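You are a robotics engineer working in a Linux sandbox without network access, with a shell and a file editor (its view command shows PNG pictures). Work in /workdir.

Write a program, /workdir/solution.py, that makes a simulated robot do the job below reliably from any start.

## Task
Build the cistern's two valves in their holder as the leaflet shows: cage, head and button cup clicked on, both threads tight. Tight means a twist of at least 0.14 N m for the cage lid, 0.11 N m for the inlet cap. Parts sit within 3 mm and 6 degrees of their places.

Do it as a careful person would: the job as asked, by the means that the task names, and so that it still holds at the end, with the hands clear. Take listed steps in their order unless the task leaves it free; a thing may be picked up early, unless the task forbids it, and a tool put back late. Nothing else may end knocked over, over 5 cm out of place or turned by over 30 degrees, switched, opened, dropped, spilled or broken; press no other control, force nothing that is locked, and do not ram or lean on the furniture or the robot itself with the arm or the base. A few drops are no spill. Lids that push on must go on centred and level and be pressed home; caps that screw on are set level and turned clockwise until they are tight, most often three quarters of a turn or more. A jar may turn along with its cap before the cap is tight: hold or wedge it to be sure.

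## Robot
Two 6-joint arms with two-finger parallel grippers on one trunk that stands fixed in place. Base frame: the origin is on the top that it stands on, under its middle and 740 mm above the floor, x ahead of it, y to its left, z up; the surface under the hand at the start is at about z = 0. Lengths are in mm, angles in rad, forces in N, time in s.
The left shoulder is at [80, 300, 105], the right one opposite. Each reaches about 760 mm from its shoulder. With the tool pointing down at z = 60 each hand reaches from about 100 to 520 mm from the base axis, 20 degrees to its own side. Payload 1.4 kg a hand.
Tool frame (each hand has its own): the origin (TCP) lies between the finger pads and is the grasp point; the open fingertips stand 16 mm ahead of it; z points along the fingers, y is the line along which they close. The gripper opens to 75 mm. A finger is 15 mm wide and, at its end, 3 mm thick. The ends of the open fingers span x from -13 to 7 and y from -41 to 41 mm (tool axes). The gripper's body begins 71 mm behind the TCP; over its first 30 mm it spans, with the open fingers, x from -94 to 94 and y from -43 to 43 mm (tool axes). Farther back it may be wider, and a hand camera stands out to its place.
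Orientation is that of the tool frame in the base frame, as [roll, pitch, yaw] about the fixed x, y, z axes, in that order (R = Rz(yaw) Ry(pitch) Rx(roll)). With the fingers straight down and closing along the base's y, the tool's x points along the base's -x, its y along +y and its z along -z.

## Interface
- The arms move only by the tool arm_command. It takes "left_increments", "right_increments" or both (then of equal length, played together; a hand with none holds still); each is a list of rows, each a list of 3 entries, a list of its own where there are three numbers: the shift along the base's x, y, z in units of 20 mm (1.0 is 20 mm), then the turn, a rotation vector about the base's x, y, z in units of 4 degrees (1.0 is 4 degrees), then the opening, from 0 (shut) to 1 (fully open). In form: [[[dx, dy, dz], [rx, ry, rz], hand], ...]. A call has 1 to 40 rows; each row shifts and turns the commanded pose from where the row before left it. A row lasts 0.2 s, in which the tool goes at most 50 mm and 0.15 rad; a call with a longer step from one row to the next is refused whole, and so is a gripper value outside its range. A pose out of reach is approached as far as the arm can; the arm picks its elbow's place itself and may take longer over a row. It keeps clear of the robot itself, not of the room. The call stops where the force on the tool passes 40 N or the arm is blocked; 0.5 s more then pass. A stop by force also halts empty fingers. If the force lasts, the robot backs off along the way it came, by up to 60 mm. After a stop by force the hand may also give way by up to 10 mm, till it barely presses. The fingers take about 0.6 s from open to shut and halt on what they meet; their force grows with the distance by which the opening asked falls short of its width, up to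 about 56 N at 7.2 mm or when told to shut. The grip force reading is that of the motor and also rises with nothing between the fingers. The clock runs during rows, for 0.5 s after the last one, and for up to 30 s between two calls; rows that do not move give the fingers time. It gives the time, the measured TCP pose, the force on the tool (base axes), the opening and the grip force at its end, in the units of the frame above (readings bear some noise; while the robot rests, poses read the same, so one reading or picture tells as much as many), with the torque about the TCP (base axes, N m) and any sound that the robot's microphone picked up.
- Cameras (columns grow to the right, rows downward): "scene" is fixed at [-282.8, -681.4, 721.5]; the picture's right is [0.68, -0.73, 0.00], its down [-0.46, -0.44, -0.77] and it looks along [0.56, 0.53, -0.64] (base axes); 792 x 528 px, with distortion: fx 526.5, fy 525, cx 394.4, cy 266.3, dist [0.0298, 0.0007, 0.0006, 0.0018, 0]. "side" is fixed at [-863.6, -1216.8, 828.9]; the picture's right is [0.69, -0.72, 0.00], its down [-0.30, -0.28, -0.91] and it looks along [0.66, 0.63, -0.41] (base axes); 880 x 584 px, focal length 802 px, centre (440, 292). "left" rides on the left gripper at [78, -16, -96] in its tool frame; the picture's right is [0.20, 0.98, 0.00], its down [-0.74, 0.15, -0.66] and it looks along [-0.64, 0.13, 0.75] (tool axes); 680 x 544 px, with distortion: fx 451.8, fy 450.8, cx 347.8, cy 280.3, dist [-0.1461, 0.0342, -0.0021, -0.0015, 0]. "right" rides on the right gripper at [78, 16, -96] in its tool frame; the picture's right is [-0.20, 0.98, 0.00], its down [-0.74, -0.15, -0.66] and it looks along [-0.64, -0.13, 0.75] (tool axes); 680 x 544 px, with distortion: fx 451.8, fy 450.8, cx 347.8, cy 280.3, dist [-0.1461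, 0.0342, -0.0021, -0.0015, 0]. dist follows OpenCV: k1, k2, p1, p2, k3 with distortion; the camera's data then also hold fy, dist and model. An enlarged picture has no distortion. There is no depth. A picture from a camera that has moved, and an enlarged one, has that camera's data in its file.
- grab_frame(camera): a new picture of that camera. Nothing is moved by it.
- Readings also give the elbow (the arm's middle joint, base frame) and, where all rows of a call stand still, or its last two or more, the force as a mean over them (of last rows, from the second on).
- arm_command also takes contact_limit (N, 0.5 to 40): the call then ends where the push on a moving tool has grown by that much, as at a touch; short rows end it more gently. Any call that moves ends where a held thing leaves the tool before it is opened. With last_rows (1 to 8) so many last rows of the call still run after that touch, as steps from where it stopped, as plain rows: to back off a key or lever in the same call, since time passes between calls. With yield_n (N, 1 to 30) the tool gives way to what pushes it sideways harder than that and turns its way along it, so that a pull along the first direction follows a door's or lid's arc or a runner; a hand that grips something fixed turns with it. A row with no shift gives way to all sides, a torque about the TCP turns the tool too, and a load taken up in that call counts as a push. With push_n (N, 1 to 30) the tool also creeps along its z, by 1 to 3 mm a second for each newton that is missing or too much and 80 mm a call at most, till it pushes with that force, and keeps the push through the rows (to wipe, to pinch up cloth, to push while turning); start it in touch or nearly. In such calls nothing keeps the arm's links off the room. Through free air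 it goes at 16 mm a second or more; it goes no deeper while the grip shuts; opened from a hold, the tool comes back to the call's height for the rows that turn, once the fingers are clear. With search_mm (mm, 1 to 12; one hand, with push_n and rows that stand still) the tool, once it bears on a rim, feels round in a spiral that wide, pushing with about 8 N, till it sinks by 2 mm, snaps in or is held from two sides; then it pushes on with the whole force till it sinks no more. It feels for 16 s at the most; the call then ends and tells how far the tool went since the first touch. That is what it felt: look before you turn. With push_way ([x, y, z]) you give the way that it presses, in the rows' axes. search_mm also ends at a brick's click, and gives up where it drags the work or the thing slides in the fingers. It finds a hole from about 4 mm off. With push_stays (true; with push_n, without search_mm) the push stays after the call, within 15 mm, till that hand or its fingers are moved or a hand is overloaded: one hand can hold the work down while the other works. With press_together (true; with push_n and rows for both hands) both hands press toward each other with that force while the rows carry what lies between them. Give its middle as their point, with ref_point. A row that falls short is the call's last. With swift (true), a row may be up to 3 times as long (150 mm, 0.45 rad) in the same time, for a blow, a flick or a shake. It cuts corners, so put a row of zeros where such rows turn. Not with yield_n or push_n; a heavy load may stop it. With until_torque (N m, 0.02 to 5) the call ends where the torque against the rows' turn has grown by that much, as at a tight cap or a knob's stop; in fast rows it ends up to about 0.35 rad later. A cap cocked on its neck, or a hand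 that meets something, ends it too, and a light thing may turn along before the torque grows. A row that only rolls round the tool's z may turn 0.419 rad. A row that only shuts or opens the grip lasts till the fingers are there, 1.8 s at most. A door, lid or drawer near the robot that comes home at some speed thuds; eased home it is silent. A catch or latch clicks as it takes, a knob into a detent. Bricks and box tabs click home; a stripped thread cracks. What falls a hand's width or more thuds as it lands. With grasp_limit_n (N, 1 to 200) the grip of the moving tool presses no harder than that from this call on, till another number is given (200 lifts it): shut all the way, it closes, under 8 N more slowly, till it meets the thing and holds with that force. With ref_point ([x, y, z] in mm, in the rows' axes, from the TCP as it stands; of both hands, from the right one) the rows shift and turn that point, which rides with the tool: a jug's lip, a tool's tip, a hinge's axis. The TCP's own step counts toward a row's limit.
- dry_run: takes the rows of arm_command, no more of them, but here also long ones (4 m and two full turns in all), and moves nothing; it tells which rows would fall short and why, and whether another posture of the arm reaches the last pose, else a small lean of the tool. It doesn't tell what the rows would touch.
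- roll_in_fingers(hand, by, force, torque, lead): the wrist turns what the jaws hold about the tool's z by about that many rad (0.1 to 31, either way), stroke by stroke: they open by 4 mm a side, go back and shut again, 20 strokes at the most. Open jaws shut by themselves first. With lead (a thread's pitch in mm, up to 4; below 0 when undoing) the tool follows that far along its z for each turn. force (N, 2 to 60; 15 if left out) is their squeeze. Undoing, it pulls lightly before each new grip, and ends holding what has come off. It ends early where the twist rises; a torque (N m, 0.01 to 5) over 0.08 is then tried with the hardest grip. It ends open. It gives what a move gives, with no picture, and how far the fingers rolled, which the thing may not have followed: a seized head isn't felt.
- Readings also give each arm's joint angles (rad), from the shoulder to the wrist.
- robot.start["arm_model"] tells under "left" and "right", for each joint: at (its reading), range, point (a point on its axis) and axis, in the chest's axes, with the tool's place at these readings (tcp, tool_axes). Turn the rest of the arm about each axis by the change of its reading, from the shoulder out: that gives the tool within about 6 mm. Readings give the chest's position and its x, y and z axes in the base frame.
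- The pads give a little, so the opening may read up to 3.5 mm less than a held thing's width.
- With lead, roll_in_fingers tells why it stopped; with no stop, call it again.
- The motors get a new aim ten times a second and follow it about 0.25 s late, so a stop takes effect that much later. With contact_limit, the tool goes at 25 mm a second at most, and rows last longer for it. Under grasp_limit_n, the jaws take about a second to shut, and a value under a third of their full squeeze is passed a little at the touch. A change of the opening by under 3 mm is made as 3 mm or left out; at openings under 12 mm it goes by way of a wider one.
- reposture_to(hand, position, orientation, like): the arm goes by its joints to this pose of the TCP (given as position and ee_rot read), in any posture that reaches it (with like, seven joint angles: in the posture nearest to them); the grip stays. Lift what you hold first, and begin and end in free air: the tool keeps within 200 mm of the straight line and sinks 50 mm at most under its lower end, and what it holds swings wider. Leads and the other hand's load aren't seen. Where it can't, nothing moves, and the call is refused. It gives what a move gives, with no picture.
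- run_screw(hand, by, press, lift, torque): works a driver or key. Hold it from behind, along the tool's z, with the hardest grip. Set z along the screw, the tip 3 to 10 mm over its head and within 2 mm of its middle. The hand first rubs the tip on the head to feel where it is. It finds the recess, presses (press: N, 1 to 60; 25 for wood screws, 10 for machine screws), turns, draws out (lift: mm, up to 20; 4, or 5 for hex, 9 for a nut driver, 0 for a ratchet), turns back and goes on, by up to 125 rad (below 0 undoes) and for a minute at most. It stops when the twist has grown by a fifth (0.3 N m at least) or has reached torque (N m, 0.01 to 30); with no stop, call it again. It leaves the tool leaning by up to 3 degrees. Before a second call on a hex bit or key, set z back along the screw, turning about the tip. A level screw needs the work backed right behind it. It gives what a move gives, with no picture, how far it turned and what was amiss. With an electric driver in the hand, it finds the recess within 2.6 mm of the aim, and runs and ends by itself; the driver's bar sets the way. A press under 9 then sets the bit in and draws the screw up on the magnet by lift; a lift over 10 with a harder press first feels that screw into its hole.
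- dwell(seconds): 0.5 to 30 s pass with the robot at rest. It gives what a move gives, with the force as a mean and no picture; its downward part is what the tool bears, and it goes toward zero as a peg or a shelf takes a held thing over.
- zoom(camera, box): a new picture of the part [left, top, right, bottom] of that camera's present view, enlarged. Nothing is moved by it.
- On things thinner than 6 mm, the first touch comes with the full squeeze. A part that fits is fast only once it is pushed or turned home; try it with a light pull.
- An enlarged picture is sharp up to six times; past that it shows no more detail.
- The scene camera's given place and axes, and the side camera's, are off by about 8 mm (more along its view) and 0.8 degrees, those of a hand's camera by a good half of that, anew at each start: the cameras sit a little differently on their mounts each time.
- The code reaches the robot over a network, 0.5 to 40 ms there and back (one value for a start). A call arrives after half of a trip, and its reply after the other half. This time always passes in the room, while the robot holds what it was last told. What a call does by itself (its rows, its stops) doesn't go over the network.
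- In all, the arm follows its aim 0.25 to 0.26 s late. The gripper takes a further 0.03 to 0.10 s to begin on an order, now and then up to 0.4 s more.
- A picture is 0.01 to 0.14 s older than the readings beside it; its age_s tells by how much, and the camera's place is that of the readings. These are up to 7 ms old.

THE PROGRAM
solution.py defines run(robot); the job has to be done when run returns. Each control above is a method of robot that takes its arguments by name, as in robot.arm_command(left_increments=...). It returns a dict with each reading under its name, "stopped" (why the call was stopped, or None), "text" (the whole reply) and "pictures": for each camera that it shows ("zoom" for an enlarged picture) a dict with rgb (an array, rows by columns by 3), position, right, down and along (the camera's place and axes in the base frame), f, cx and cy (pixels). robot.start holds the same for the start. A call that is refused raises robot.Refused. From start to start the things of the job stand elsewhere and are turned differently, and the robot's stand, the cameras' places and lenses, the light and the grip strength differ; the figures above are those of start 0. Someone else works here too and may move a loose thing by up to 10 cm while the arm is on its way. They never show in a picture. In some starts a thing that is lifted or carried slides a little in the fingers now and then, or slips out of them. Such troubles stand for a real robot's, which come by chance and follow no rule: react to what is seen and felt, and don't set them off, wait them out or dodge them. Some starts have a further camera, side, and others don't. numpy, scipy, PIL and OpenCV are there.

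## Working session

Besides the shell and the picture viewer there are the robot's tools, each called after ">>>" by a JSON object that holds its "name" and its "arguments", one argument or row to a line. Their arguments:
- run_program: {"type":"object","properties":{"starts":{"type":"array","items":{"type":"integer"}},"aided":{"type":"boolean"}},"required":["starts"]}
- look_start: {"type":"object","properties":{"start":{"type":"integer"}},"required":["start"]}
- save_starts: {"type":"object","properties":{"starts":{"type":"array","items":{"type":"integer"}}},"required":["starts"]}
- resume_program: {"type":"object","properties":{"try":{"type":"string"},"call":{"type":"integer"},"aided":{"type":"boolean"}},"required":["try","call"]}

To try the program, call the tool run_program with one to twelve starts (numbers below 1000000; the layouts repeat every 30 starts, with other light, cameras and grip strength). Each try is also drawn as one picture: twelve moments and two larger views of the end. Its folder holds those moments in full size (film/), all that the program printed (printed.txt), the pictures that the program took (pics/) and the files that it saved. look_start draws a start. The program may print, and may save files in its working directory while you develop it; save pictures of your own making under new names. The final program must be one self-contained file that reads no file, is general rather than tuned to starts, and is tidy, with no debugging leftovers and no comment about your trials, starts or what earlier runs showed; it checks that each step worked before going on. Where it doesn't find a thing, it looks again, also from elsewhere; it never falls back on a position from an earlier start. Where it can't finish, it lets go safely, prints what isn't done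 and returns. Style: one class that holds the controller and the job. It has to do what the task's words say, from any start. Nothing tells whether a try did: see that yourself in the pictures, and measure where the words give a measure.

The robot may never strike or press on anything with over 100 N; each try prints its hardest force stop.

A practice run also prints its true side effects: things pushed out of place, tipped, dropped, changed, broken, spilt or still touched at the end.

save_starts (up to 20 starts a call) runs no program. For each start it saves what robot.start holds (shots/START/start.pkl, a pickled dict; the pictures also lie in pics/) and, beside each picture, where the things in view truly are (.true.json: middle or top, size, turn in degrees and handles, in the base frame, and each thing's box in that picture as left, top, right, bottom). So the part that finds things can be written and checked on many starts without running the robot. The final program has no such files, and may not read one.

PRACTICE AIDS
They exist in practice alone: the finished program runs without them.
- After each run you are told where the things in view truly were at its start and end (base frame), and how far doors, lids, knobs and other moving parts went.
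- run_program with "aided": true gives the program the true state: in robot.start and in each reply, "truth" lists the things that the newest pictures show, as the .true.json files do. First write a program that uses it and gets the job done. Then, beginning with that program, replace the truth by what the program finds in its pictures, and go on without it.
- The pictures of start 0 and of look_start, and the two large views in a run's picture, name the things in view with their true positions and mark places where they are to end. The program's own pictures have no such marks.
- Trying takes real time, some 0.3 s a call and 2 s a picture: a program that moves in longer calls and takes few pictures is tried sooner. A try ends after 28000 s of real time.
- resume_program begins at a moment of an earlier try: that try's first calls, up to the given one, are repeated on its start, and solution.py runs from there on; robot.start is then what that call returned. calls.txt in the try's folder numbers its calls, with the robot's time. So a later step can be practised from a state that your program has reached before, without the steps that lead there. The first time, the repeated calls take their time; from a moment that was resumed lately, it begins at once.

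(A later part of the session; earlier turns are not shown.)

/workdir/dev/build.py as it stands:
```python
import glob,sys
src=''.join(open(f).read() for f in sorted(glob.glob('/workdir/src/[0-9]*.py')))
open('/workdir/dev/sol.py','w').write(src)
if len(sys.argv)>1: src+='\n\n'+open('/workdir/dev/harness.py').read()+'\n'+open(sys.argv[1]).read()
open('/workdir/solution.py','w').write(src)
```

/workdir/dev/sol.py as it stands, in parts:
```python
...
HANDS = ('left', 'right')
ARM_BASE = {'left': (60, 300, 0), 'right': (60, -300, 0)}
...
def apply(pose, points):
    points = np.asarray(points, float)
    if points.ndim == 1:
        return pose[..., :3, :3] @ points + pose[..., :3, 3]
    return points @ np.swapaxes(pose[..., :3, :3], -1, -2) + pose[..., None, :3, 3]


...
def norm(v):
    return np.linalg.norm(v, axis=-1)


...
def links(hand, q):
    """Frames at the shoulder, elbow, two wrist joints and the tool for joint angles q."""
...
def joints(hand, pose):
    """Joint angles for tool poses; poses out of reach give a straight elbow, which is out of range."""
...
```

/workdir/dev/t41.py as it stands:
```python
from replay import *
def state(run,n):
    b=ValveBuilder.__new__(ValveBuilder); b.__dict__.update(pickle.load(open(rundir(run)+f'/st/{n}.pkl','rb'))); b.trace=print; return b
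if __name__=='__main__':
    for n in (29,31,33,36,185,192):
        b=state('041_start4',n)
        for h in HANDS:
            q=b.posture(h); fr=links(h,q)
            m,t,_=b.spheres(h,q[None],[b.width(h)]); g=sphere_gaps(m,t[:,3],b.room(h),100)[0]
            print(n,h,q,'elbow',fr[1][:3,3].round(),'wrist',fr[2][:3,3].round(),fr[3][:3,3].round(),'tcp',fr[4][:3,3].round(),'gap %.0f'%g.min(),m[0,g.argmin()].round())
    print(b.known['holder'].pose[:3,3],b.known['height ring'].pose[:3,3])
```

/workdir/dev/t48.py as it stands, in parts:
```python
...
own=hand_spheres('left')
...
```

```bash
cd /workdir/dev; cat >> t48.py <<'EOF'
print('----')
from scipy.optimize import differential_evolution
data=[(i%2,T,o) for i,k,w,s,T,o in rows if T is not None and 'body' in w]
Ts=np.array([d[1] for d in data]); os_=np.array([d[2] for d in data]); bs=np.array([ARM_BASE[HANDS[d[0]]] for d in data]); sd=np.array([d[0] for d in data])
mid=np.array([apply(T,own[:,:3]+o*own[:,5:]*(0,1,0)) for T,o in zip(Ts,os_)])-bs[:,None]
def g(p):
    hx,hy,top,x0=p
    d=np.maximum(abs(mid-(x0,0,0))-(hx,hy,top),0)
    return (norm(d)-own[:,3]).min(1)
for sel,nm in((sd==0,'own'),(sd>=0,'all')):
  r=differential_evolution(lambda p:np.abs(g(p)-np.median(g(p)[sel]))[sel].mean(),[(0,60),(0,120),(0,150),(-30,30)],seed=1,maxiter=60)
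  print(nm,r.x,r.fun,np.percentile(g(r.x)[sel],[0,5,25,50,75,90,95,100]))
p=(36,102,5,0); print(np.percentile(g(p),[0,5,25,50,75,90,95,100]))
for top in (20,40,60,80,100): print(top,np.percentile(g((36,102,top,0)),[0,5,25,50,75,90,95,100]))
EOF
python t48.py | sed -n '/----/,$p'
```

```text
----
own [ 60.  120.  143.7  30. ] 3.1390758638634892 [-33.  -32.9 -20.  -20.  -19.  -11.8  -9.5   1.7]
all [ 60.  120.  144.   29.5] 4.001223828700056 [-33.  -31.9 -20.  -20.  -17.1 -11.4  -8.5  34.5]
[-15.9  13.6  23.9  35.7  48.8  70.4  80.8 104.2]
20 [-16.4   4.9  15.8  26.6  41.9  62.   73.5  99.5]
40 [-16.4  -1.8   7.3  18.4  32.6  53.4  67.9  93.6]
60 [-16.4  -3.5   1.5  12.4  26.8  43.4  57.4  80.4]
80 [-16.4  -8.3  -2.2   6.8  19.1  34.5  40.9  61.3]
100 [-20.  -13.   -4.4   3.2  13.6  27.8  37.3  52.4]
```

```bash
cd /workdir/dev; cat >> t48.py <<'EOF'
print('====')
sel=sd==0
P=Ts[:,:3,3]-bs
az=np.degrees(np.arctan2(P[:,1],P[:,0])); q=joints('left',Ts)
G=g((36,102,5,0)); col=np.hypot(norm(mid[...,:2]),np.maximum(mid[...,2]-120,0))-own[:,3]
# gripper body box +-94 x +-43, z -71..-101
bx=np.array([(x,y,z) for x in np.linspace(-94,94,9) for y in (-43,0,43) for z in (-71,-101)])
B=apply(Ts,bx)-bs[:,None]
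for i in np.argsort(-col.min(1)*sel)[:45]:
    fr=links('left',q[i]); w=fr[3][:3,3]-bs[i]
    print('az%.0f r%.0f z%.0f col %.0f plate %.0f o%d'%(az[i],norm(P[i,:2]),P[i,2],col[i].min(),G[i],os_[i]),'q',np.round(q[i],1),'wrist',w,'box',B[i][norm(B[i][:,:2]).argmin()],'low',B[i][B[i][:,2].argmin()])
EOF
python t48.py | sed -n '/====/,$p'
```

```text
====
az103 r165 z13 col 118 plate 29 o50 q [ 1.3 -0.2  2.5  0.9 -0.2  1.1] wrist [ 43.8 179.2 163.8] box [-25.6 119.3 116.3] low [ 78.8 143.1  59.4]
az-83 r180 z17 col 118 plate 45 o50 q [-1.  -0.3  2.6  0.9  0.7  1.6] wrist [  89.8 -138.1  169.5] box [  57.9 -107.1   91.6] low [100.  -82.2   5.9]
az-80 r165 z16 col 115 plate 44 o25 q [-1.5 -0.4  2.5  0.9  0.2  1.4] wrist [  19.4 -165.5  188. ] box [  34.2 -115.3  115.2] low [115.8 -88.3  66.7]
az87 r160 z19 col 114 plate 29 o50 q [ 2.  -0.2  2.5  0.9  0.2 -1.1] wrist [-74.4 164.2 170.4] box [  4.1 116.9 122.7] low [-98.4 208.5  66.1]
az-88 r160 z35 col 110 plate 45 o25 q [-1.3 -0.4  2.5  1.  -0.1 -1.3] wrist [  40.3 -159.6  203.7] box [   1.  -117.   106.2] low [ -92.1 -203.8  101.3]
az94 r160 z33 col 109 plate 44 o25 q [ 1.3 -0.3  2.5  1.1 -0.5 -1.8] wrist [ 36.9 158.1 197.7] box [  3.5 116.1 105.7] low [106.3 199.1  44.5]
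az99 r150 z57 col 109 plate 48 o25 q [ 1.4 -0.3  2.4  1.1 -0.1  1. ] wrist [ 38.5 171.9 215.3] box [-39.   96.4 163.5] low [ 87.5 144.5 113.9]
az67 r150 z34 col 107 plate 31 o25 q [ 1.7 -0.2  2.5  1.   0.2 -1. ] wrist [-17.3 177.7 183.8] box [ 55.6  91.1 144.1] low [-18.6 226.8  78.9]
az99 r150 z51 col 107 plate 37 o50 q [ 1.4 -0.3  2.4  1.1 -0.1  1. ] wrist [ 26.2 170.2 214.2] box [-43.   92.4 154.7] low [ 83.9 148.8 116. ]
az-79 r165 z29 col 106 plate 50 o25 q [-1.1 -0.5  2.6  0.9  0.5  1.3] wrist [  61.9 -136.1  196.2] box [ 60.9 -81.2  68.9] low [ 92.8 -55.   46.4]
az-40 r205 z43 col 105 plate 29 o25 q [-1.  -0.8  2.8  0.5 -0.6 -0.6] wrist [  65.  -113.1  187.4] box [ 30.4 -61.7  41.3] low [  34.3 -150.5   21.2]
az-70 r155 z18 col 104 plate 31 o25 q [-0.9 -0.3  2.5  1.1  0.6  1.9] wrist [ 103.1 -120.2  180.3] box [ 50.9 -98.4  90. ] low [137.6 -54.6  23.8]
az90 r165 z23 col 104 plate 25 o75 q [ 1.4 -0.4  2.5  0.9 -0.4 -1.4] wrist [ 20.3 158.7 193.4] box [ 33.3 109.5  79.8] low [121.6 171.8  53.6]
az96 r160 z20 col 103 plate 17 o75 q [ 1.4 -0.3  2.5  0.9 -0.   1.1] wrist [ 27.7 172.5 186. ] box [-26.  111.5  91.8] low [ 86.5 145.2  90. ]
az-67 r155 z22 col 102 plate 19 o50 q [-1.2 -0.4  2.5  1.1 -0.3 -1.8] wrist [  57.6 -144.8  193.5] box [ 58.1 -92.7 102.8] low [  -6.6 -239.5   63.5]
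az92 r175 z33 col 101 plate 45 o50 q [ 2.2 -0.5  2.7  0.9  0.9  1.5] wrist [-85.  111.2 172. ] box [-63.   73.8  60.2] low [-67.8  69.9   4.7]
az68 r150 z20 col 100 plate 14 o50 q [ 0.7 -0.3  2.6  1.  -0.2  1.1] wrist [128.9 100.4 171.1] box [51.1 93.1 88.8] low [131.8  50.2  66.7]
az71 r150 z44 col 98 plate 35 o25 q [ 1.7 -0.4  2.5  1.1  0.1 -1.3] wrist [-19.7 154.5 201.1] box [ 25.2 102.5 143.4] low [-46.  203.1  99.2]
az73 r160 z31 col 97 plate 35 o50 q [ 0.7 -0.3  2.6  1.1 -0.8 -1.8] wrist [115.9  92.2 175.6] box [68.9 76.1 61.5] low [161.3 109.7   9.5]
az71 r145 z52 col 96 plate 39 o25 q [ 1.5 -0.5  2.5  1.1 -0.  -1.3] wrist [ 12.  150.1 219.4] box [ 35.   95.8 122.5] low [152.9 143.9 119. ]
az90 r160 z15 col 94 plate 16 o75 q [ 1.7 -0.3  2.5  1.1  0.4  2. ] wrist [-26.2 165.1 184.5] box [ 26.6 110.7 107.8] low [-121.2  140.2   42. ]
az-16 r190 z40 col 93 plate 21 o25 q [-0.7 -0.9  2.8  0.5 -0.7 -0.7] wrist [ 80.1 -74.1 176. ] box [ 39.5 -38.9  26.8] low [  81.1 -117.9    8.5]
az81 r140 z59 col 93 plate 45 o25 q [ 1.3 -0.5  2.4  1.1  0.2  1.1] wrist [ 35.8 140.4 230.8] box [-10.5  88.6 154.4] low [-73.5  77.6 112.1]
az100 r225 z14 col 92 plate 31 o50 q [ 1.9 -0.4  2.7  0.4  0.3  0.5] wrist [-52.4 168.8 177.7] box [-28.3  81.2  47.7] low [-24.6  97.2  22.6]
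az54 r155 z27 col 90 plate 37 o50 q [ 1.3 -0.5  2.6  1.   0.  -1.7] wrist [ 41.3 135.  191.3] box [11.1 97.2 94.9] low [  4.9 186.2  93.8]
az59 r140 z48 col 89 plate 36 o50 q [ 1.4 -0.5  2.5  1.1  0.  -1.4] wrist [ 28.2 137.4 213.6] box [ 33.3  89.  118.8] low [ -0.4 195.  117.2]
az84 r145 z46 col 89 plate 39 o25 q [ 1.7 -0.6  2.5  1.1  0.4  1.3] wrist [-12.6 134.  215.8] box [-29.8  82.1 128.1] low [-78.1  64.8  71.2]
az-61 r135 z47 col 86 plate 31 o50 q [-0.8 -0.5  2.5  1.1 -0.1 -1.3] wrist [  93.6 -103.8  216.1] box [ 41.9 -81.8 117.6] low [  -3.1 -200.7  110.1]
az75 r155 z35 col 85 plate 20 o75 q [ 0.7 -0.4  2.6  1.  -0.2  1.4] wrist [108.4 100.  185. ] box [66.5 77.4 91.9] low [103.2  50.4  80.4]
az60 r155 z24 col 85 plate 34 o25 q [ 1.2 -0.5  2.6  1.1 -0.1 -1.9] wrist [ 46.3 134.2 192.8] box [ -8.8  91.9 131.3] low [177.6 175.5  87.9]
az61 r140 z51 col 85 plate 31 o75 q [ 1.5 -0.3  2.4  1.1  0.2 -1. ] wrist [  7.9 167.  206.7] box [ 63.6  71.9 159.3] low [  8.2 220.3 103.8]
az-70 r170 z13 col 83 plate 35 o75 q [-1.  -0.6  2.7  0.7  0.4  0.9] wrist [  75.8 -119.8  179.5] box [ 66.9 -35.9  28.3] low [ 66.9 -35.9  28.3]
az65 r135 z45 col 82 plate 31 o25 q [ 1.  -0.7  2.6  1.  -0.3 -0.8] wrist [ 62.1 101.5 215.3] box [ 41.   11.8 111.7] low [126.9  23.2  75.1]
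az-51 r135 z19 col 82 plate 20 o50 q [-0.7 -0.5  2.6  1.   0.4  1.5] wrist [ 98.4 -86.5 189.5] box [ 72.9 -48.4 112.3] low [117.3  12.6  48.7]
az-71 r160 z45 col 81 plate 49 o25 q [-0.5 -0.6  2.7  1.1  1.   1.6] wrist [105.5 -51.8 176. ] box [ 66.5 -33.7  64. ] low [ 67.4 -31.9   8.3]
az99 r145 z57 col 81 plate 41 o75 q [ 2.2 -0.6  2.5  1.1  0.6  1.4] wrist [-67.9 102.4 218.6] box [-53.1  57.7  88.3] low [-81.4  31.6  61.2]
az-27 r100 z51 col 81 plate 51 o25 q [ 0.  -0.3  2.5  1.2  0.1 -0.5] wrist [162.    0.2 200.3] box [ 24.3 -35.4 138.4] low [204.5 -23.8  95.2]
az53 r130 z47 col 80 plate 34 o50 q [ 1.1 -0.5  2.5  1.1 -0.1 -1.3] wrist [ 59.9 119.1 217.2] box [ 57.   65.5 117.3] low [183.7  71.8 105.9]
az-28 r130 z28 col 80 plate 60 o25 q [-0.5 -0.5  2.6  1.1  0.2  1.6] wrist [111.8 -66.1 199.7] box [ 74.1 -45.4 102.2] low [133.2  52.6  75.4]
az-59 r140 z37 col 79 plate 22 o50 q [-1.2 -0.4  2.5  1.   0.   0.7] wrist [  54.5 -159.4  204.1] box [ 60.8 -37.7 137.9] low [ 70.1 -16.4 107.7]
az-29 r120 z50 col 78 plate 53 o50 q [ 0.  -0.4  2.5  1.2  0.2 -0.8] wrist [156.1   5.9 200.9] box [ 57.7 -48.7 159.4] low [205.7  -0.8  96.4]
az10 r125 z34 col 78 plate 73 o25 q [-0.  -0.5  2.6  1.1  0.1  1.1] wrist [135.7  -6.5 203.2] box [ 72.1  31.4 103.2] low [43.8 95.8 98. ]
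az10 r130 z36 col 78 plate 65 o50 q [ 0.2 -0.5  2.5  1.2 -0.2 -1.8] wrist [126.7  25.9 207.5] box [ 77.2  33.1 115.6] low [209.  -60.7  82.2]
az-17 r135 z28 col 77 plate 73 o25 q [ 0.3 -0.5  2.6  1.   0.2 -1.3] wrist [125.5  42.  179.7] box [ 84.1   5.  120.9] low [167.2  70.6  75.4]
az-32 r130 z33 col 77 plate 48 o50 q [-0.2 -0.5  2.6  1.2  0.5  1.8] wrist [126.7 -23.5 198.3] box [ 80.8 -24.  131.7] low [109.7  56.5  45.7]
```

```bash
cd /workdir/dev; cat t47.py; python t47.py 2>&1 | tail -20; grep -h -A6 "robot's body" ../runs/046_*/out.txt | cut -c1-260 | head -50
```

```text
from t41 import *
import re
for d in sorted(glob.glob('/workdir/runs/04[3-9]_*')+glob.glob('/workdir/runs/05*')):
    if not os.path.exists(d+'/log.pkl'): continue
    log=pickle.load(open(d+'/log.pkl','rb'))
    for l in log:
        if "robot's body" in l['r']['text'] and l['control']=='arm_command':
            h='left' if 'left_increments' in l['args'] else 'right'; o=other_hand(h)
            q=np.array(l['r'][h+'_joint angles'])[[0,1,3,4,5,6]]; qo=np.array(l['r'][o+'_joint angles'])[[0,1,3,4,5,6]]
            P=lambda hh:twist([*Rotation.from_euler('xyz',l['r'][hh+'_ee_rot']).as_rotvec(),*l['r'][hh+'_position']])
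            q=joints(h,P(h)); qo=joints(o,P(o)); f=links(h,q); g=links(o,qo)
            print(d[-10:],l['n'],h[0],l['where'][-4:-1],'q',q,'aim',l['aim'][h],'elb',f[1][:3,3].round(),'wr',f[3][:3,3].round(),'tcp',f[4][:3,3].round(),'| other tcp',g[4][:3,3].round())
045_start5 24 r ['build_in', 'pick', 'glide'] q [ 1.39  0.56  1.53  0.55 -0.38 -0.58] aim [ 1.4   0.59  1.52  0.53 -0.38 -0.58] elb [  89. -142.  328.] wr [140. 131. 194.] tcp [110. 184.  33.] | other tcp [293. 382. 166.]
046_start2 786 l ['build_in', 'pick', 'glide'] q [-1.48  0.59  1.29  0.83 -0.24 -0.75] aim [-1.46  0.65  1.3   0.76 -0.23 -0.73] elb [ 75. 135. 325.] wr [ 101. -147.  242.] tcp [ 115. -188.   75.] | other tcp [ 304. -591.  204.]
046_start4 335 l ['build_in', 'pick', 'glide'] q [ 1.76 -0.55  2.64  1.05  0.76  1.55] aim [ 1.75 -0.53  2.69  0.97  0.76  1.55] elb [ 82. 184. 330.] wr [ 37. 422. 187.] tcp [118. 437.  36.] | other tcp [329. -48. 281.]
046_start4 339 l ['build_in', 'pick', 'glide'] q [ 0.8  -0.57  2.57  1.05 -0.61 -1.15] aim [ 0.8  -0.55  2.66  0.93 -0.61 -1.16] elb [-24. 213. 328.] wr [152. 395. 206.] tcp [105. 437.  46.] | other tcp [329. -48. 281.]
046_start5 26 r ['build_in', 'pick', 'glide'] q [ 1.39  0.57  1.54  0.54 -0.38 -0.59] aim [ 1.39  0.59  1.52  0.53 -0.38 -0.58] elb [  89. -140.  327.] wr [140. 132. 189.] tcp [109. 184.  28.] | other tcp [266. 349. 165.]
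046_start5 31 r ['build_in', 'pick', 'glide'] q [1.57 0.57 1.58 0.54 0.66 0.91] aim [1.57 0.59 1.57 0.53 0.66 0.9 ] elb [  60. -137.  327.] wr [ 59. 133. 177.] tcp [134. 175.  28.] | other tcp [265. 349. 165.]
046_start5 341 l ['build_in', 'pick', 'glide'] q [ 1.51  0.06  2.36  1.1   0.29 -0.51] aim [ 1.47  0.03  2.41  1.06  0.32 -0.56] elb [ 62. 336. 368.] wr [ 73. 516. 155.] tcp [136. 419.  27.] | other tcp [ 347. -101.  263.]
786 TEXT left hand out of reach, approached as far as the arm can: row 3 (row 3: the arm would meet the robot's body; short by 7.0 mm and 0.0 rad)
787 SETBACK button cup the arm cannot get there
787 plan button cup cost 3.5 left h19 t35 open 74 rest (array([370.,  80.]), array([0., 0., 1.]))
797 gripped 48.60 50.00 41.30
799  held l 0.71 dg 0.2d 0.7 
804  held l 0.70 dg 0.1d 0.1 
810 plan button cup cost 0.7 right h19 t45 open 74 rest None
--
335 TEXT left hand out of reach, approached as far as the arm can: row 4 (row 4: the arm would meet the robot's body; short by 6.0 mm and 0.0 rad)
335 SETBACK flush float it found no way there; nothing moved
336 plan flush float cost 2.0 left h13 t35 open 67 rest None
339 TEXT left hand out of reach, approached as far as the arm can: row 4 (row 4: the arm would meet the robot's body; short by 10.0 mm and 0.0 rad)
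340 SETBACK flush float the arm cannot get there
341 plan flush float cost 3.3 left h13 t25 open 67 rest None
348 gripped 42.00 43.00 16.00
350  held l 0.94 dg 0.1d 0.4 
353  held l 0.93 rz 0.81 dg 1.5d 3.0 off 1.3d -0.1 1.8 103.7
358  held l 0.94 rz 0.87 dg 0.0d 0.0 off 0.2d 0.4 -0.6 87.2
--
26 TEXT right hand out of reach, approached as far as the arm can: row 4 (row 4: the arm would meet the robot's body; short by 5.0 mm and 0.0 rad)
27 SETBACK large gasket the arm cannot get there
28 plan large gasket cost 0.6 right h10 t45 open 31 rest None
31 TEXT right hand out of reach, approached as far as the arm can: row 5 (row 5: the arm would meet the robot's body; short by 4.0 mm and 0.0 rad)
32 SETBACK large gasket the arm cannot get there
33 plan large gasket cost 1.4 right h11 t35 open 31 rest None
39 gripped 6.40 7.00 23.60
41  held r 0.55 dg 1.2d 1.1 
44  held r 0.54 lz 0.84 dg 0.6d 2.0 off 0.7d -3.0 -0.7 27.9
48  held r 0.45 lz 0.70 dg 0.1d 0.4 off 0.2d -0.6 0.3 6.6
--
341 TEXT left hand out of reach, approached as far as the arm can: row 5 (row 5: the arm would meet the robot's body; short by 11.0 mm and 0.0 rad)
341 SETBACK flush float it found no way there; nothing moved
342 plan flush float cost 4.6 left h16 t-30 open 67 rest None
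348 gripped 42.10 43.00 16.60
350  held l 0.93 dg 0.1d 0.5 
353  held l 0.95 rz 0.94 dg 0.2d 0.2 off 0.7d 0.3 4.3 106.6
357  held l 0.95 rz 0.96 dg 0.1d 0.1 off 0.2d -1.7 0.5 84.3
```

```bash
cd /workdir; ls runs/046_start0 | head -50; cat runs/046_start0/printed.txt | cut -c1-600 | tail -12; grep -h "twists" runs/046_*/out.txt | cut -c1-900
```

```text
calls.txt
ck_button_cup.pkl
ck_cage_lid.pkl
ck_flush_float.pkl
ck_flush_seal.pkl
ck_full_flush_ring.pkl
ck_half_flush_stud.pkl
ck_height_ring.pkl
ck_inlet_cap.pkl
ck_inlet_diaphragm.pkl
ck_inlet_float.pkl
ck_inlet_head.pkl
ck_inlet_riser.pkl
ck_large_gasket.pkl
ck_lift_tube.pkl
ck_small_gasket.pkl
ck_survey.pkl
ck_thread_cage_lid.pkl
ck_thread_inlet_cap.pkl
ck_valve_cage.pkl
ck_valve_seat.pkl
film
film.png
log.pkl
out.txt
pics
printed.txt
solution.py
st
v
644 twists [-0.05, 0.09, 0.05, 0.02, 0.01, 0.08, 0.04, 0.07, 0.05, -0.05, 0.03, 0.06, 0.1, -0.06, 0.04, 0.06, 0.01, 0.06, 0.11, 0.09, 0.13, -0.0, 0.03, 0.07, 0.01, 0.1, 0.09, 0.12, 0.08, 0.05, 0.04, 0.1, 0.09, -0.04, 0.05, 0.14, 0.23, 0.22, 0.22, 0.21, 0.22]
740 twists [0.04, 0.08, 0.1, 0.06, 0.04, 0.04, 0.07, 0.08, 0.14, 0.1, 0.06, -0.02, 0.09, 0.06, 0.04, 0.09, 0.1, 0.06, 0.09, 0.02, 0.06, 0.1, 0.06, 0.06, 0.09, 0.09, 0.08, 0.08, 0.04, 0.11, 0.11, 0.11, 0.18, 0.33, 0.55]
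663 twists [0.05, 0.08, 0.05, 0.1, 0.06, 0.06, 0.11, 0.09, 0.04, 0.05, 0.06, 0.08, 0.07, 0.05, 0.08, 0.03, 0.09, 0.11, 0.05, 0.08, 0.03, 0.07, 0.08, 0.05, 0.07, 0.05, 0.08, 0.07, 0.06, 0.05, 0.04, 0.25, 0.24, 0.25, 0.19, 0.22]
773 twists [0.06, 0.1, 0.08, 0.04, 0.06, 0.08, 0.06, 0.07, 0.06, 0.04, 0.06, 0.07, 0.06, 0.05, 0.08, 0.09, 0.08, 0.09, 0.06, 0.08, 0.08, 0.09, 0.05, 0.09, 0.07, 0.05, 0.07, 0.04, -0.0, 0.06, 0.07, 0.06, 0.17, 0.27, 0.48]
703 twists [0.09, 0.08, 0.05, 0.09, 0.08, 0.1, 0.09, 0.04, 0.03, 0.02, 0.09, 0.08, 0.06, 0.07, 0.08, 0.11, 0.05, 0.1, 0.04, 0.06, 0.07, 0.08, 0.0, 0.07, 0.08, 0.07, 0.07, 0.05, 0.05, 0.05, 0.11, 0.19, 0.16, 0.18, 0.15, 0.21, 0.21, 0.16, 0.25, 0.18, 0.21, 0.23, 0.21, 0.22, 0.16, 0.14, 0.24, 0.22, 0.18, 0.19, 0.19, 0.16, 0.23, 0.24, 0.2, 0.29, 0.17, 0.19, 0.18, 0.19, 0.22, 0.12, 0.17, 0.18, 0.23, 0.23, 0.21, 0.23, 0.25, 0.21, 0.23, 0.22, 0.16, 0.19, 0.22, 0.17, 0.2, 0.21, 0.2, 0.21, 0.2, 0.18, 0.23, 0.22, 0.2, 0.2, 0.19, 0.19, 0.17]
848 twists [0.09, 0.08, 0.05, 0.09, 0.08, 0.1, 0.09, 0.04, 0.03, 0.02, 0.09, 0.08, 0.06, 0.07, 0.08, 0.11, 0.05, 0.1, 0.04, 0.06, 0.07, 0.08, 0.0, 0.07, 0.08, 0.07, 0.07, 0.05, 0.05, 0.05, 0.11, 0.19, 0.16, 0.18, 0.15, 0.21, 0.21, 0.16, 0.25, 0.18, 0.21, 0.23, 0.21, 0.22, 0.16, 0.14, 0.24, 0.22, 0.18, 0.19, 0.19, 0.16, 0.23, 0.24, 0.2, 0.29, 0.17, 0.19, 0.18, 0.19, 0.22, 0.12, 0.17, 0.18, 0.23, 0.23, 0.21, 0.23, 0.25, 0.21, 0.23, 0.22, 0.16, 0.19, 0.22, 0.17, 0.2, 0.21, 0.2, 0.21, 0.2, 0.18, 0.23, 0.22, 0.2, 0.2, 0.19, 0.19, 0.17, 0.23, 0.19, 0.22, 0.24, 0.18, 0.23, 0.18, 0.26, 0.17, 0.24, 0.17, 0.2, 0.23, 0.16, 0.17, 0.2, 0.16, 0.21, 0.23, 0.21, 0.11, 0.2, 0.17, 0.23, 0.19, 0.2, 0.23, 0.21, 0.24, 0.16, 0.2, 0.24, 0.22, 0.22, 0.22, 0.21, 0.19, 0.14, 0.19, 0.23, 0.2, 0.21, 0.19, 0.2, 0.2, 0.22, 0.19, 0.2,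 0.21, 0.24, 0.2, 0.18, 0.2, 0.22, 0.19, 0.18, 0.16, 0.18, 0.21, 0.2, 0.16, 0.17, 0.2
990 twists [0.09, 0.08, 0.05, 0.09, 0.08, 0.1, 0.09, 0.04, 0.03, 0.02, 0.09, 0.08, 0.06, 0.07, 0.08, 0.11, 0.05, 0.1, 0.04, 0.06, 0.07, 0.08, 0.0, 0.07, 0.08, 0.07, 0.07, 0.05, 0.05, 0.05, 0.11, 0.19, 0.16, 0.18, 0.15, 0.21, 0.21, 0.16, 0.25, 0.18, 0.21, 0.23, 0.21, 0.22, 0.16, 0.14, 0.24, 0.22, 0.18, 0.19, 0.19, 0.16, 0.23, 0.24, 0.2, 0.29, 0.17, 0.19, 0.18, 0.19, 0.22, 0.12, 0.17, 0.18, 0.23, 0.23, 0.21, 0.23, 0.25, 0.21, 0.23, 0.22, 0.16, 0.19, 0.22, 0.17, 0.2, 0.21, 0.2, 0.21, 0.2, 0.18, 0.23, 0.22, 0.2, 0.2, 0.19, 0.19, 0.17, 0.23, 0.19, 0.22, 0.24, 0.18, 0.23, 0.18, 0.26, 0.17, 0.24, 0.17, 0.2, 0.23, 0.16, 0.17, 0.2, 0.16, 0.21, 0.23, 0.21, 0.11, 0.2, 0.17, 0.23, 0.19, 0.2, 0.23, 0.21, 0.24, 0.16, 0.2, 0.24, 0.22, 0.22, 0.22, 0.21, 0.19, 0.14, 0.19, 0.23, 0.2, 0.21, 0.19, 0.2, 0.2, 0.22, 0.19, 0.2, 0.21, 0.24, 0.2, 0.18, 0.2, 0.22, 0.19, 0.18, 0.16, 0.18, 0.21, 0.2, 0.16, 0.17, 0.2
1128 twists [0.09, 0.08, 0.05, 0.09, 0.08, 0.1, 0.09, 0.04, 0.03, 0.02, 0.09, 0.08, 0.06, 0.07, 0.08, 0.11, 0.05, 0.1, 0.04, 0.06, 0.07, 0.08, 0.0, 0.07, 0.08, 0.07, 0.07, 0.05, 0.05, 0.05, 0.11, 0.19, 0.16, 0.18, 0.15, 0.21, 0.21, 0.16, 0.25, 0.18, 0.21, 0.23, 0.21, 0.22, 0.16, 0.14, 0.24, 0.22, 0.18, 0.19, 0.19, 0.16, 0.23, 0.24, 0.2, 0.29, 0.17, 0.19, 0.18, 0.19, 0.22, 0.12, 0.17, 0.18, 0.23, 0.23, 0.21, 0.23, 0.25, 0.21, 0.23, 0.22, 0.16, 0.19, 0.22, 0.17, 0.2, 0.21, 0.2, 0.21, 0.2, 0.18, 0.23, 0.22, 0.2, 0.2, 0.19, 0.19, 0.17, 0.23, 0.19, 0.22, 0.24, 0.18, 0.23, 0.18, 0.26, 0.17, 0.24, 0.17, 0.2, 0.23, 0.16, 0.17, 0.2, 0.16, 0.21, 0.23, 0.21, 0.11, 0.2, 0.17, 0.23, 0.19, 0.2, 0.23, 0.21, 0.24, 0.16, 0.2, 0.24, 0.22, 0.22, 0.22, 0.21, 0.19, 0.14, 0.19, 0.23, 0.2, 0.21, 0.19, 0.2, 0.2, 0.22, 0.19, 0.2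, 0.21, 0.24, 0.2, 0.18, 0.2, 0.22, 0.19, 0.18, 0.16, 0.18, 0.21, 0.2, 0.16, 0.17, 0.
1266 twists [0.09, 0.08, 0.05, 0.09, 0.08, 0.1, 0.09, 0.04, 0.03, 0.02, 0.09, 0.08, 0.06, 0.07, 0.08, 0.11, 0.05, 0.1, 0.04, 0.06, 0.07, 0.08, 0.0, 0.07, 0.08, 0.07, 0.07, 0.05, 0.05, 0.05, 0.11, 0.19, 0.16, 0.18, 0.15, 0.21, 0.21, 0.16, 0.25, 0.18, 0.21, 0.23, 0.21, 0.22, 0.16, 0.14, 0.24, 0.22, 0.18, 0.19, 0.19, 0.16, 0.23, 0.24, 0.2, 0.29, 0.17, 0.19, 0.18, 0.19, 0.22, 0.12, 0.17, 0.18, 0.23, 0.23, 0.21, 0.23, 0.25, 0.21, 0.23, 0.22, 0.16, 0.19, 0.22, 0.17, 0.2, 0.21, 0.2, 0.21, 0.2, 0.18, 0.23, 0.22, 0.2, 0.2, 0.19, 0.19, 0.17, 0.23, 0.19, 0.22, 0.24, 0.18, 0.23, 0.18, 0.26, 0.17, 0.24, 0.17, 0.2, 0.23, 0.16, 0.17, 0.2, 0.16, 0.21, 0.23, 0.21, 0.11, 0.2, 0.17, 0.23, 0.19, 0.2, 0.23, 0.21, 0.24, 0.16, 0.2, 0.24, 0.22, 0.22, 0.22, 0.21, 0.19, 0.14, 0.19, 0.23, 0.2, 0.21, 0.19, 0.2, 0.2, 0.22, 0.19, 0.2, 0.21, 0.24, 0.2, 0.18, 0.2, 0.22, 0.19, 0.18, 0.16, 0.18, 0.21, 0.2, 0.16, 0.17, 0.
650 twists [0.06, 0.1, 0.07, 0.06, 0.06, 0.03, 0.06, 0.06, 0.07, 0.06, 0.07, 0.09, 0.08, 0.11, 0.08, 0.05, 0.09, 0.05, 0.04, 0.1, 0.07, 0.04, 0.0, 0.09, 0.07, 0.07, 0.09, 0.05, 0.04, 0.08, 0.08, 0.07, 0.19, 0.21, 0.23, 0.21, 0.19, 0.21, 0.16, 0.27, 0.23, 0.23, 0.13, 0.2, 0.22, 0.21, 0.2, 0.2, 0.2, 0.21, 0.23, 0.16, 0.25, 0.21, 0.2, 0.2, 0.23, 0.22, 0.24, 0.22, 0.17, 0.24, 0.13, 0.24, 0.26, 0.12, 0.21, 0.22, 0.17, 0.18, 0.19, 0.21, 0.2, 0.22, 0.19, 0.2, 0.2, 0.23, 0.22, 0.2, 0.2, 0.23, 0.21, 0.19, 0.2, 0.2, 0.24, 0.25, 0.22, 0.16, 0.23, 0.22, 0.22]
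794 twists [0.06, 0.1, 0.07, 0.06, 0.06, 0.03, 0.06, 0.06, 0.07, 0.06, 0.07, 0.09, 0.08, 0.11, 0.08, 0.05, 0.09, 0.05, 0.04, 0.1, 0.07, 0.04, 0.0, 0.09, 0.07, 0.07, 0.09, 0.05, 0.04, 0.08, 0.08, 0.07, 0.19, 0.21, 0.23, 0.21, 0.19, 0.21, 0.16, 0.27, 0.23, 0.23, 0.13, 0.2, 0.22, 0.21, 0.2, 0.2, 0.2, 0.21, 0.23, 0.16, 0.25, 0.21, 0.2, 0.2, 0.23, 0.22, 0.24, 0.22, 0.17, 0.24, 0.13, 0.24, 0.26, 0.12, 0.21, 0.22, 0.17, 0.18, 0.19, 0.21, 0.2, 0.22, 0.19, 0.2, 0.2, 0.23, 0.22, 0.2, 0.2, 0.23, 0.21, 0.19, 0.2, 0.2, 0.24, 0.25, 0.22, 0.16, 0.23, 0.22, 0.22, 0.18, 0.2, 0.22, 0.2, 0.18, 0.19, 0.21, 0.24, 0.23, 0.17, 0.24, 0.2, 0.16, 0.24, 0.2, 0.25, 0.21, 0.14, 0.24, 0.2, 0.23, 0.25, 0.13, 0.24, 0.22, 0.21, 0.25, 0.17, 0.26, 0.27, 0.16, 0.2, 0.22, 0.23, 0.23, 0.24, 0.2, 0.25, 0.19, 0.26, 0.21, 0.23, 0.24, 0.19, 0.23, 0.3, 0.19, 0.17, 0.22, 0.23, 0.23, 0.23, 0.22, 0.22, 0.24, 0.16, 0.24, 0.28, 0.2, 0
939 twists [0.06, 0.1, 0.07, 0.06, 0.06, 0.03, 0.06, 0.06, 0.07, 0.06, 0.07, 0.09, 0.08, 0.11, 0.08, 0.05, 0.09, 0.05, 0.04, 0.1, 0.07, 0.04, 0.0, 0.09, 0.07, 0.07, 0.09, 0.05, 0.04, 0.08, 0.08, 0.07, 0.19, 0.21, 0.23, 0.21, 0.19, 0.21, 0.16, 0.27, 0.23, 0.23, 0.13, 0.2, 0.22, 0.21, 0.2, 0.2, 0.2, 0.21, 0.23, 0.16, 0.25, 0.21, 0.2, 0.2, 0.23, 0.22, 0.24, 0.22, 0.17, 0.24, 0.13, 0.24, 0.26, 0.12, 0.21, 0.22, 0.17, 0.18, 0.19, 0.21, 0.2, 0.22, 0.19, 0.2, 0.2, 0.23, 0.22, 0.2, 0.2, 0.23, 0.21, 0.19, 0.2, 0.2, 0.24, 0.25, 0.22, 0.16, 0.23, 0.22, 0.22, 0.18, 0.2, 0.22, 0.2, 0.18, 0.19, 0.21, 0.24, 0.23, 0.17, 0.24, 0.2, 0.16, 0.24, 0.2, 0.25, 0.21, 0.14, 0.24, 0.2, 0.23, 0.25, 0.13, 0.24, 0.22, 0.21, 0.25, 0.17, 0.26, 0.27, 0.16, 0.2, 0.22, 0.23, 0.23, 0.24, 0.2, 0.25, 0.19, 0.26, 0.21, 0.23, 0.24, 0.19, 0.23, 0.3, 0.19, 0.17, 0.22, 0.23, 0.23, 0.23, 0.22, 0.22, 0.24, 0.16, 0.24, 0.28, 0.2, 0
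1087 twists [0.06, 0.1, 0.07, 0.06, 0.06, 0.03, 0.06, 0.06, 0.07, 0.06, 0.07, 0.09, 0.08, 0.11, 0.08, 0.05, 0.09, 0.05, 0.04, 0.1, 0.07, 0.04, 0.0, 0.09, 0.07, 0.07, 0.09, 0.05, 0.04, 0.08, 0.08, 0.07, 0.19, 0.21, 0.23, 0.21, 0.19, 0.21, 0.16, 0.27, 0.23, 0.23, 0.13, 0.2, 0.22, 0.21, 0.2, 0.2, 0.2, 0.21, 0.23, 0.16, 0.25, 0.21, 0.2, 0.2, 0.23, 0.22, 0.24, 0.22, 0.17, 0.24, 0.13, 0.24, 0.26, 0.12, 0.21, 0.22, 0.17, 0.18, 0.19, 0.21, 0.2, 0.22, 0.19, 0.2, 0.2, 0.23, 0.22, 0.2, 0.2, 0.23, 0.21, 0.19, 0.2, 0.2, 0.24, 0.25, 0.22, 0.16, 0.23, 0.22, 0.22, 0.18, 0.2, 0.22, 0.2, 0.18, 0.19, 0.21, 0.24, 0.23, 0.17, 0.24, 0.2, 0.16, 0.24, 0.2, 0.25, 0.21, 0.14, 0.24, 0.2, 0.23, 0.25, 0.13, 0.24, 0.22, 0.21, 0.25, 0.17, 0.26, 0.27, 0.16, 0.2, 0.22, 0.23, 0.23, 0.24, 0.2, 0.25, 0.19, 0.26, 0.21, 0.23, 0.24, 0.19, 0.23, 0.3, 0.19, 0.17, 0.22, 0.23, 0.23, 0.23, 0.22, 0.22, 0.24, 0.16, 0.24, 0.28, 0.2, 
1223 twists [0.06, 0.1, 0.07, 0.06, 0.06, 0.03, 0.06, 0.06, 0.07, 0.06, 0.07, 0.09, 0.08, 0.11, 0.08, 0.05, 0.09, 0.05, 0.04, 0.1, 0.07, 0.04, 0.0, 0.09, 0.07, 0.07, 0.09, 0.05, 0.04, 0.08, 0.08, 0.07, 0.19, 0.21, 0.23, 0.21, 0.19, 0.21, 0.16, 0.27, 0.23, 0.23, 0.13, 0.2, 0.22, 0.21, 0.2, 0.2, 0.2, 0.21, 0.23, 0.16, 0.25, 0.21, 0.2, 0.2, 0.23, 0.22, 0.24, 0.22, 0.17, 0.24, 0.13, 0.24, 0.26, 0.12, 0.21, 0.22, 0.17, 0.18, 0.19, 0.21, 0.2, 0.22, 0.19, 0.2, 0.2, 0.23, 0.22, 0.2, 0.2, 0.23, 0.21, 0.19, 0.2, 0.2, 0.24, 0.25, 0.22, 0.16, 0.23, 0.22, 0.22, 0.18, 0.2, 0.22, 0.2, 0.18, 0.19, 0.21, 0.24, 0.23, 0.17, 0.24, 0.2, 0.16, 0.24, 0.2, 0.25, 0.21, 0.14, 0.24, 0.2, 0.23, 0.25, 0.13, 0.24, 0.22, 0.21, 0.25, 0.17, 0.26, 0.27, 0.16, 0.2, 0.22, 0.23, 0.23, 0.24, 0.2, 0.25, 0.19, 0.26, 0.21, 0.23, 0.24, 0.19, 0.23, 0.3, 0.19, 0.17, 0.22, 0.23, 0.23, 0.23, 0.22, 0.22, 0.24, 0.16, 0.24, 0.28, 0.2,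 
640 twists [0.05, 0.1, 0.1, 0.11, 0.08, 0.1, 0.07, 0.04, 0.08, 0.12, 0.05, 0.08, 0.11, 0.09, 0.07, 0.08, 0.08, 0.1, 0.07, 0.06, 0.05, 0.06, 0.05, 0.02, 0.13, 0.13, 0.08, 0.1, 0.08, 0.07, 0.08, 0.12, 0.23, 0.3, 0.25, 0.23, 0.28]
741 twists [0.1, 0.07, 0.05, 0.04, 0.08, 0.09, 0.07, 0.1, 0.07, 0.09, 0.11, 0.01, 0.09, 0.07, 0.11, 0.07, 0.11, 0.09, 0.1, 0.09, 0.12, 0.07, 0.06, 0.11, 0.09, 0.09, 0.09, 0.06, 0.11, 0.09, 0.08, 0.11, 0.22, 0.3, 0.28, 0.51]
760 twists [0.1, 0.07, 0.05, 0.04, 0.08, 0.09, 0.07, 0.1, 0.07, 0.09, 0.11, 0.01, 0.09, 0.07, 0.11, 0.07, 0.11, 0.09, 0.1, 0.09, 0.12, 0.07, 0.06, 0.11, 0.09, 0.09, 0.09, 0.06, 0.11, 0.09, 0.08, 0.11, 0.22, 0.3, 0.28, 0.51, 0.47]
```

```bash
cd /workdir; grep -h " known " runs/04[1-6]_*/out.txt | python -c "
import sys,re,collections
d=collections.defaultdict(list)
for l in sys.stdin:
    seen=collections.Counter()
    for m in re.finditer(r'(\w+) (\d+) ([\d.]+) \[',l): d[m[1]].append(float(m[3]))
for k,v in d.items(): print(k,len(v),sorted(v)[:14],sorted(v)[len(v)//2])
"; for r in runs/046_*; do echo $r; awk '/plan inlet head/,/CHECKPOINT inlet head/' $r/out.txt | grep -h "press\|snap" | tail -2 | cut -c1-150; done; cat dev/sm.sh dev/res.sh dev/e_job.py dev/e_res.py
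```

```text
float 40 [0.79, 0.8, 0.83, 0.84, 0.84, 0.86, 0.86, 0.86, 0.87, 0.87, 0.87, 0.88, 0.88, 0.9] 0.92
block 40 [0.76, 0.79, 0.86, 0.91, 0.91, 0.94, 0.94, 0.94, 0.94, 0.94, 0.94, 0.95, 0.96, 0.96] 0.96
head 20 [0.7, 0.71, 0.74, 0.74, 0.74, 0.74, 0.75, 0.76, 0.77, 0.77, 0.79, 0.8, 0.8, 0.81] 0.79
cage 20 [0.67, 0.77, 0.77, 0.78, 0.78, 0.8, 0.81, 0.81, 0.81, 0.82, 0.82, 0.82, 0.84, 0.88] 0.82
tube 20 [0.75, 0.75, 0.77, 0.78, 0.78, 0.8, 0.81, 0.81, 0.81, 0.82, 0.82, 0.83, 0.84, 0.84] 0.82
seal 20 [0.81, 0.81, 0.81, 0.84, 0.85, 0.85, 0.85, 0.86, 0.87, 0.87, 0.88, 0.88, 0.88, 0.88] 0.88
stud 20 [0.61, 0.61, 0.61, 0.67, 0.69, 0.71, 0.72, 0.72, 0.72, 0.73, 0.73, 0.73, 0.73, 0.74] 0.73
diaphragm 20 [0.73, 0.73, 0.74, 0.74, 0.75, 0.75, 0.75, 0.77, 0.77, 0.78, 0.79, 0.81, 0.81, 0.81] 0.79
holder 20 [0.6, 0.9, 0.92, 0.92, 0.93, 0.93, 0.93, 0.95, 0.96, 0.96, 0.97, 0.97, 0.97, 0.98] 0.97
gasket 39 [0.75, 0.76, 0.76, 0.77, 0.77, 0.78, 0.78, 0.79, 0.8, 0.81, 0.81, 0.81, 0.82, 0.82] 0.83
ring 39 [0.62, 0.63, 0.68, 0.68, 0.7, 0.71, 0.71, 0.72, 0.72, 0.75, 0.75, 0.75, 0.75, 0.76] 0.78
lid 20 [0.76, 0.78, 0.8, 0.81, 0.81, 0.82, 0.82, 0.82, 0.83, 0.83, 0.84, 0.85, 0.86, 0.87] 0.84
cup 20 [0.61, 0.69, 0.72, 0.73, 0.74, 0.75, 0.76, 0.76, 0.78, 0.78, 0.78, 0.78, 0.79, 0.8] 0.78
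cap 20 [0.68, 0.73, 0.73, 0.74, 0.75, 0.77, 0.77, 0.77, 0.78, 0.78, 0.78, 0.78, 0.78, 0.8] 0.78
seat 20 [0.63, 0.73, 0.76, 0.77, 0.78, 0.79, 0.79, 0.79, 0.8, 0.8, 0.8, 0.8, 0.8, 0.81] 0.8
riser 19 [0.61, 0.75, 0.76, 0.76, 0.81, 0.83, 0.84, 0.85, 0.86, 0.88, 0.89, 0.89, 0.89, 0.89] 0.88
runs/046_start0
462 TEXT heard: snap
462   press 19.94 -4.42 [ 0.6  0.3 17. ]
runs/046_start2
488 TEXT heard: snap
488   press 20.91 -10.90 [ 3.1 -0.3 18.9]
runs/046_start3
444 TEXT heard: snap
444   press 17.72 -5.28 [ 1.9  0.5 16.3]
runs/046_start4
397 TEXT heard: snap
397   press 21.86 -8.63 [ 2.3  0.8 20.1]
runs/046_start5
415 TEXT heard: snap
415   press 22.37 -8.58 [ 0.3  1.  19.2]
runs/046_start7
468 TEXT heard: snap
468   press 21.76 -9.13 [-1.3 -0.6 18.2]
#!/bin/bash
# sm.sh RUN: short summary of all starts of a run
for d in /workdir/runs/$1*; do echo "== $(basename $d): $(grep CHECKPOINT $d/out.txt | grep -v thread | awk '{printf "%s:%s ", $1, $(NF-2)}')"; grep -E "SETBACK|forget|Error|Setback|TEXT|NOT DONE" $d/out.txt | cut -c1-${2:-150} | head -${3:-12}; grep -o "MISSING.*leaflet" $d/out.txt | grep -v '\[\]'; done
#!/bin/bash
# res.sh RUN TAG [tail] [N]: build for resuming at that checkpoint (or at st/N.pkl on top of it)
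cd /workdir/dev; d=$(ls -d /workdir/runs/$1* | head -1); python build.py ${3:-e_res.py}; echo "STATE='$d/ck_$2.pkl ${4:+$d/st/$4.pkl}'" >> /workdir/solution.py; grep "CHECKPOINT ${2//_/ }" $d/out.txt; basename $d
def run(robot):
    b=Dev(robot); guarded(b,b.build)
def run(robot):
    b=Dev(robot,STATE); guarded(b,b.go_on)
```

```bash
cd /workdir; grep -B4 -A6 -i "thud\|has left\|left the\|slipp" runs/04[1-6]_*/out.txt | cut -c6-230 | head -90; sed -n '/^def rests/,/^def may_lean/p' src/2_shapes.py
```

```text
045_start4/out.txt-274  held l 0.92 rz 0.79 dg 2.4d 0.9 off 2.6d 15.2 1.1 124.6
045_start4/out.txt-282  held l 0.91 rz 0.78 dg 1.7d 0.5 off 3.2d 13.8 2.2 124.6
045_start4/out.txt-284   start 2 [ 13.9  -6.9 124.2] 18.30
045_start4/out.txt-285 down 124.43 0.00
045_start4/out.txt:287 TEXT heard: thud
045_start4/out.txt-289 check 0.18 0.10
045_start4/out.txt-289 askew None 0.16
045_start4/out.txt-297 check 0.16 0.11
045_start4/out.txt-297 askew 0.21 0.14
045_start4/out.txt-297 SETBACK flush seal it is not on its place
045_start4/out.txt-305 plan flush seal cost 5.2 left h12 t75 open 43 rest None

045_start4/out.txt-355   start 2 [ 10.   -5.6 122.8] 17.70
045_start4/out.txt-356 down 123.60 0.00
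045_start4/out.txt-360 check 0.22 0.13
045_start4/out.txt-360 askew 0.11 0.20
045_start4/out.txt:361 TEXT heard: thud
045_start4/out.txt-368 check 0.16 0.10
045_start4/out.txt-368 askew 0.23 0.12
045_start4/out.txt-368 SETBACK flush seal it is not on its place
045_start4/out.txt-376 SETBACK flush seal no hand can take it
045_start4/out.txt-376 NOT DONE the flush seal could not be built in

046_start0/out.txt-52 CHECKPOINT large gasket t62 c13
046_start0/out.txt-52 plan small gasket cost 1.5 right h10 t25 open 32 rest None
046_start0/out.txt-58 gripped 7.80 8.00 11.70
046_start0/out.txt-60  held r 0.88 dg 0.1d 1.6 
046_start0/out.txt:61 TEXT stopped in row 4 (right hand): the held thing left the tool; the commanded pose is now the measured one
046_start0/out.txt:62 SETBACK small gasket stopped in row 4 (right hand): the held thing left the tool; the commanded pose is now the measured one
046_start0/out.txt-83 SETBACK small gasket it is nowhere to be seen
046_start0/out.txt-91 plan small gasket cost 2.3 right h10 t25 open 32 rest None
046_start0/out.txt-102 gripped 9.50 8.00 20.40
046_start0/out.txt-104  held r 0.61 dg 0.1d 2.3 
046_start0/out.txt-107  held r 0.75 lz 0.77 dg 0.3d 1.6 off 0.2d -0.0 0.8 25.4
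046_start0/out.txt-112  held r 0.77 lz 0.77 dg 0.1d 0.2 off 0.4d -0.6 0.1 7.1

046_start7/out.txt-86 CHECKPOINT small gasket t121 c22
046_start7/out.txt-86 plan inlet riser cost 6.3 right h70 t-60 open 50 rest (array([ 326., -100.]), array([-1. ,  0. , -0.1]))
046_start7/out.txt-99 gripped 24.90 26.20 33.70
046_start7/out.txt-101  held r 0.90 dg 0.4d 1.1 
046_start7/out.txt:102 TEXT stopped in row 6 (right hand): the held thing left the tool; the commanded pose is now the measured one
046_start7/out.txt:103 SETBACK inlet riser stopped in row 6 (right hand): the held thing left the tool; the commanded pose is now the measured one
046_start7/out.txt-112 plan inlet riser cost 5.7 right h70 t-60 open 50 rest None
046_start7/out.txt-122 gripped 25.10 26.20 37.30
046_start7/out.txt-124  held r 0.87 dg 0.4d 0.6 
046_start7/out.txt-130  held r 0.79 lz 0.80 dg 4.6d 0.7 off 0.4d 0.2 -1.2 57.6
046_start7/out.txt-136  held r 0.79 lz 0.83 dg 2.0d 0.4 off 0.3d 0.3 1.3 35.6
046_start7/out.txt-139  held r 0.78 lz 0.82 dg 0.0d 0.0 off 0.4d 0.4 1.4 36.6
def rests(name):
    """A thing's poses at rest on a level face, its middle over the origin."""
    model = shape(name)
    poses = {'upright': np.eye(4)}
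    if name in PARTS:
        rim = np.array([p for p in PARTS[name][1] + [(PEGS.get(name, 0), 0)] if p[0]], float)
        bottom, top, inner, outer = np.r_[model.tubes, [[0, PEG_LENGTH, 0, PEGS.get(name, 0) * 1.13]]].T
        centre = np.average((bottom + top) / 2, weights=(top - bottom) * (outer ** 2 - inner ** 2))
        tilts = np.radians(np.arange(30, 156))
        drop = (rim[:, :1] * np.sin(tilts) - (rim[:, 1:] - centre) * np.cos(tilts)).max(0)
        lows = sorted((i for i in range(1, len(tilts) - 1) if drop[i - 1] > drop[i] <= drop[i + 1]), key=lambda i: drop[i])
        states = dict(zip(('lying', 'leaning'), tilts[lows]))
        if name not in PEGS and not np.allclose(model.tubes[:, 2:], model.tubes[::-1, 2:]):
            states['upside down'] = np.pi
        for label, tilt in states.items():
            pose = turn('y', tilt) @ shift(-model.middle)
            poses[label] = shift(0, 0, -apply(pose, np.c_[rim[:, 0], 0 * rim[:, 0], rim[:, 1]])[:, 2].min()) @ pose
    return poses


def may_lean(name, pose):
```

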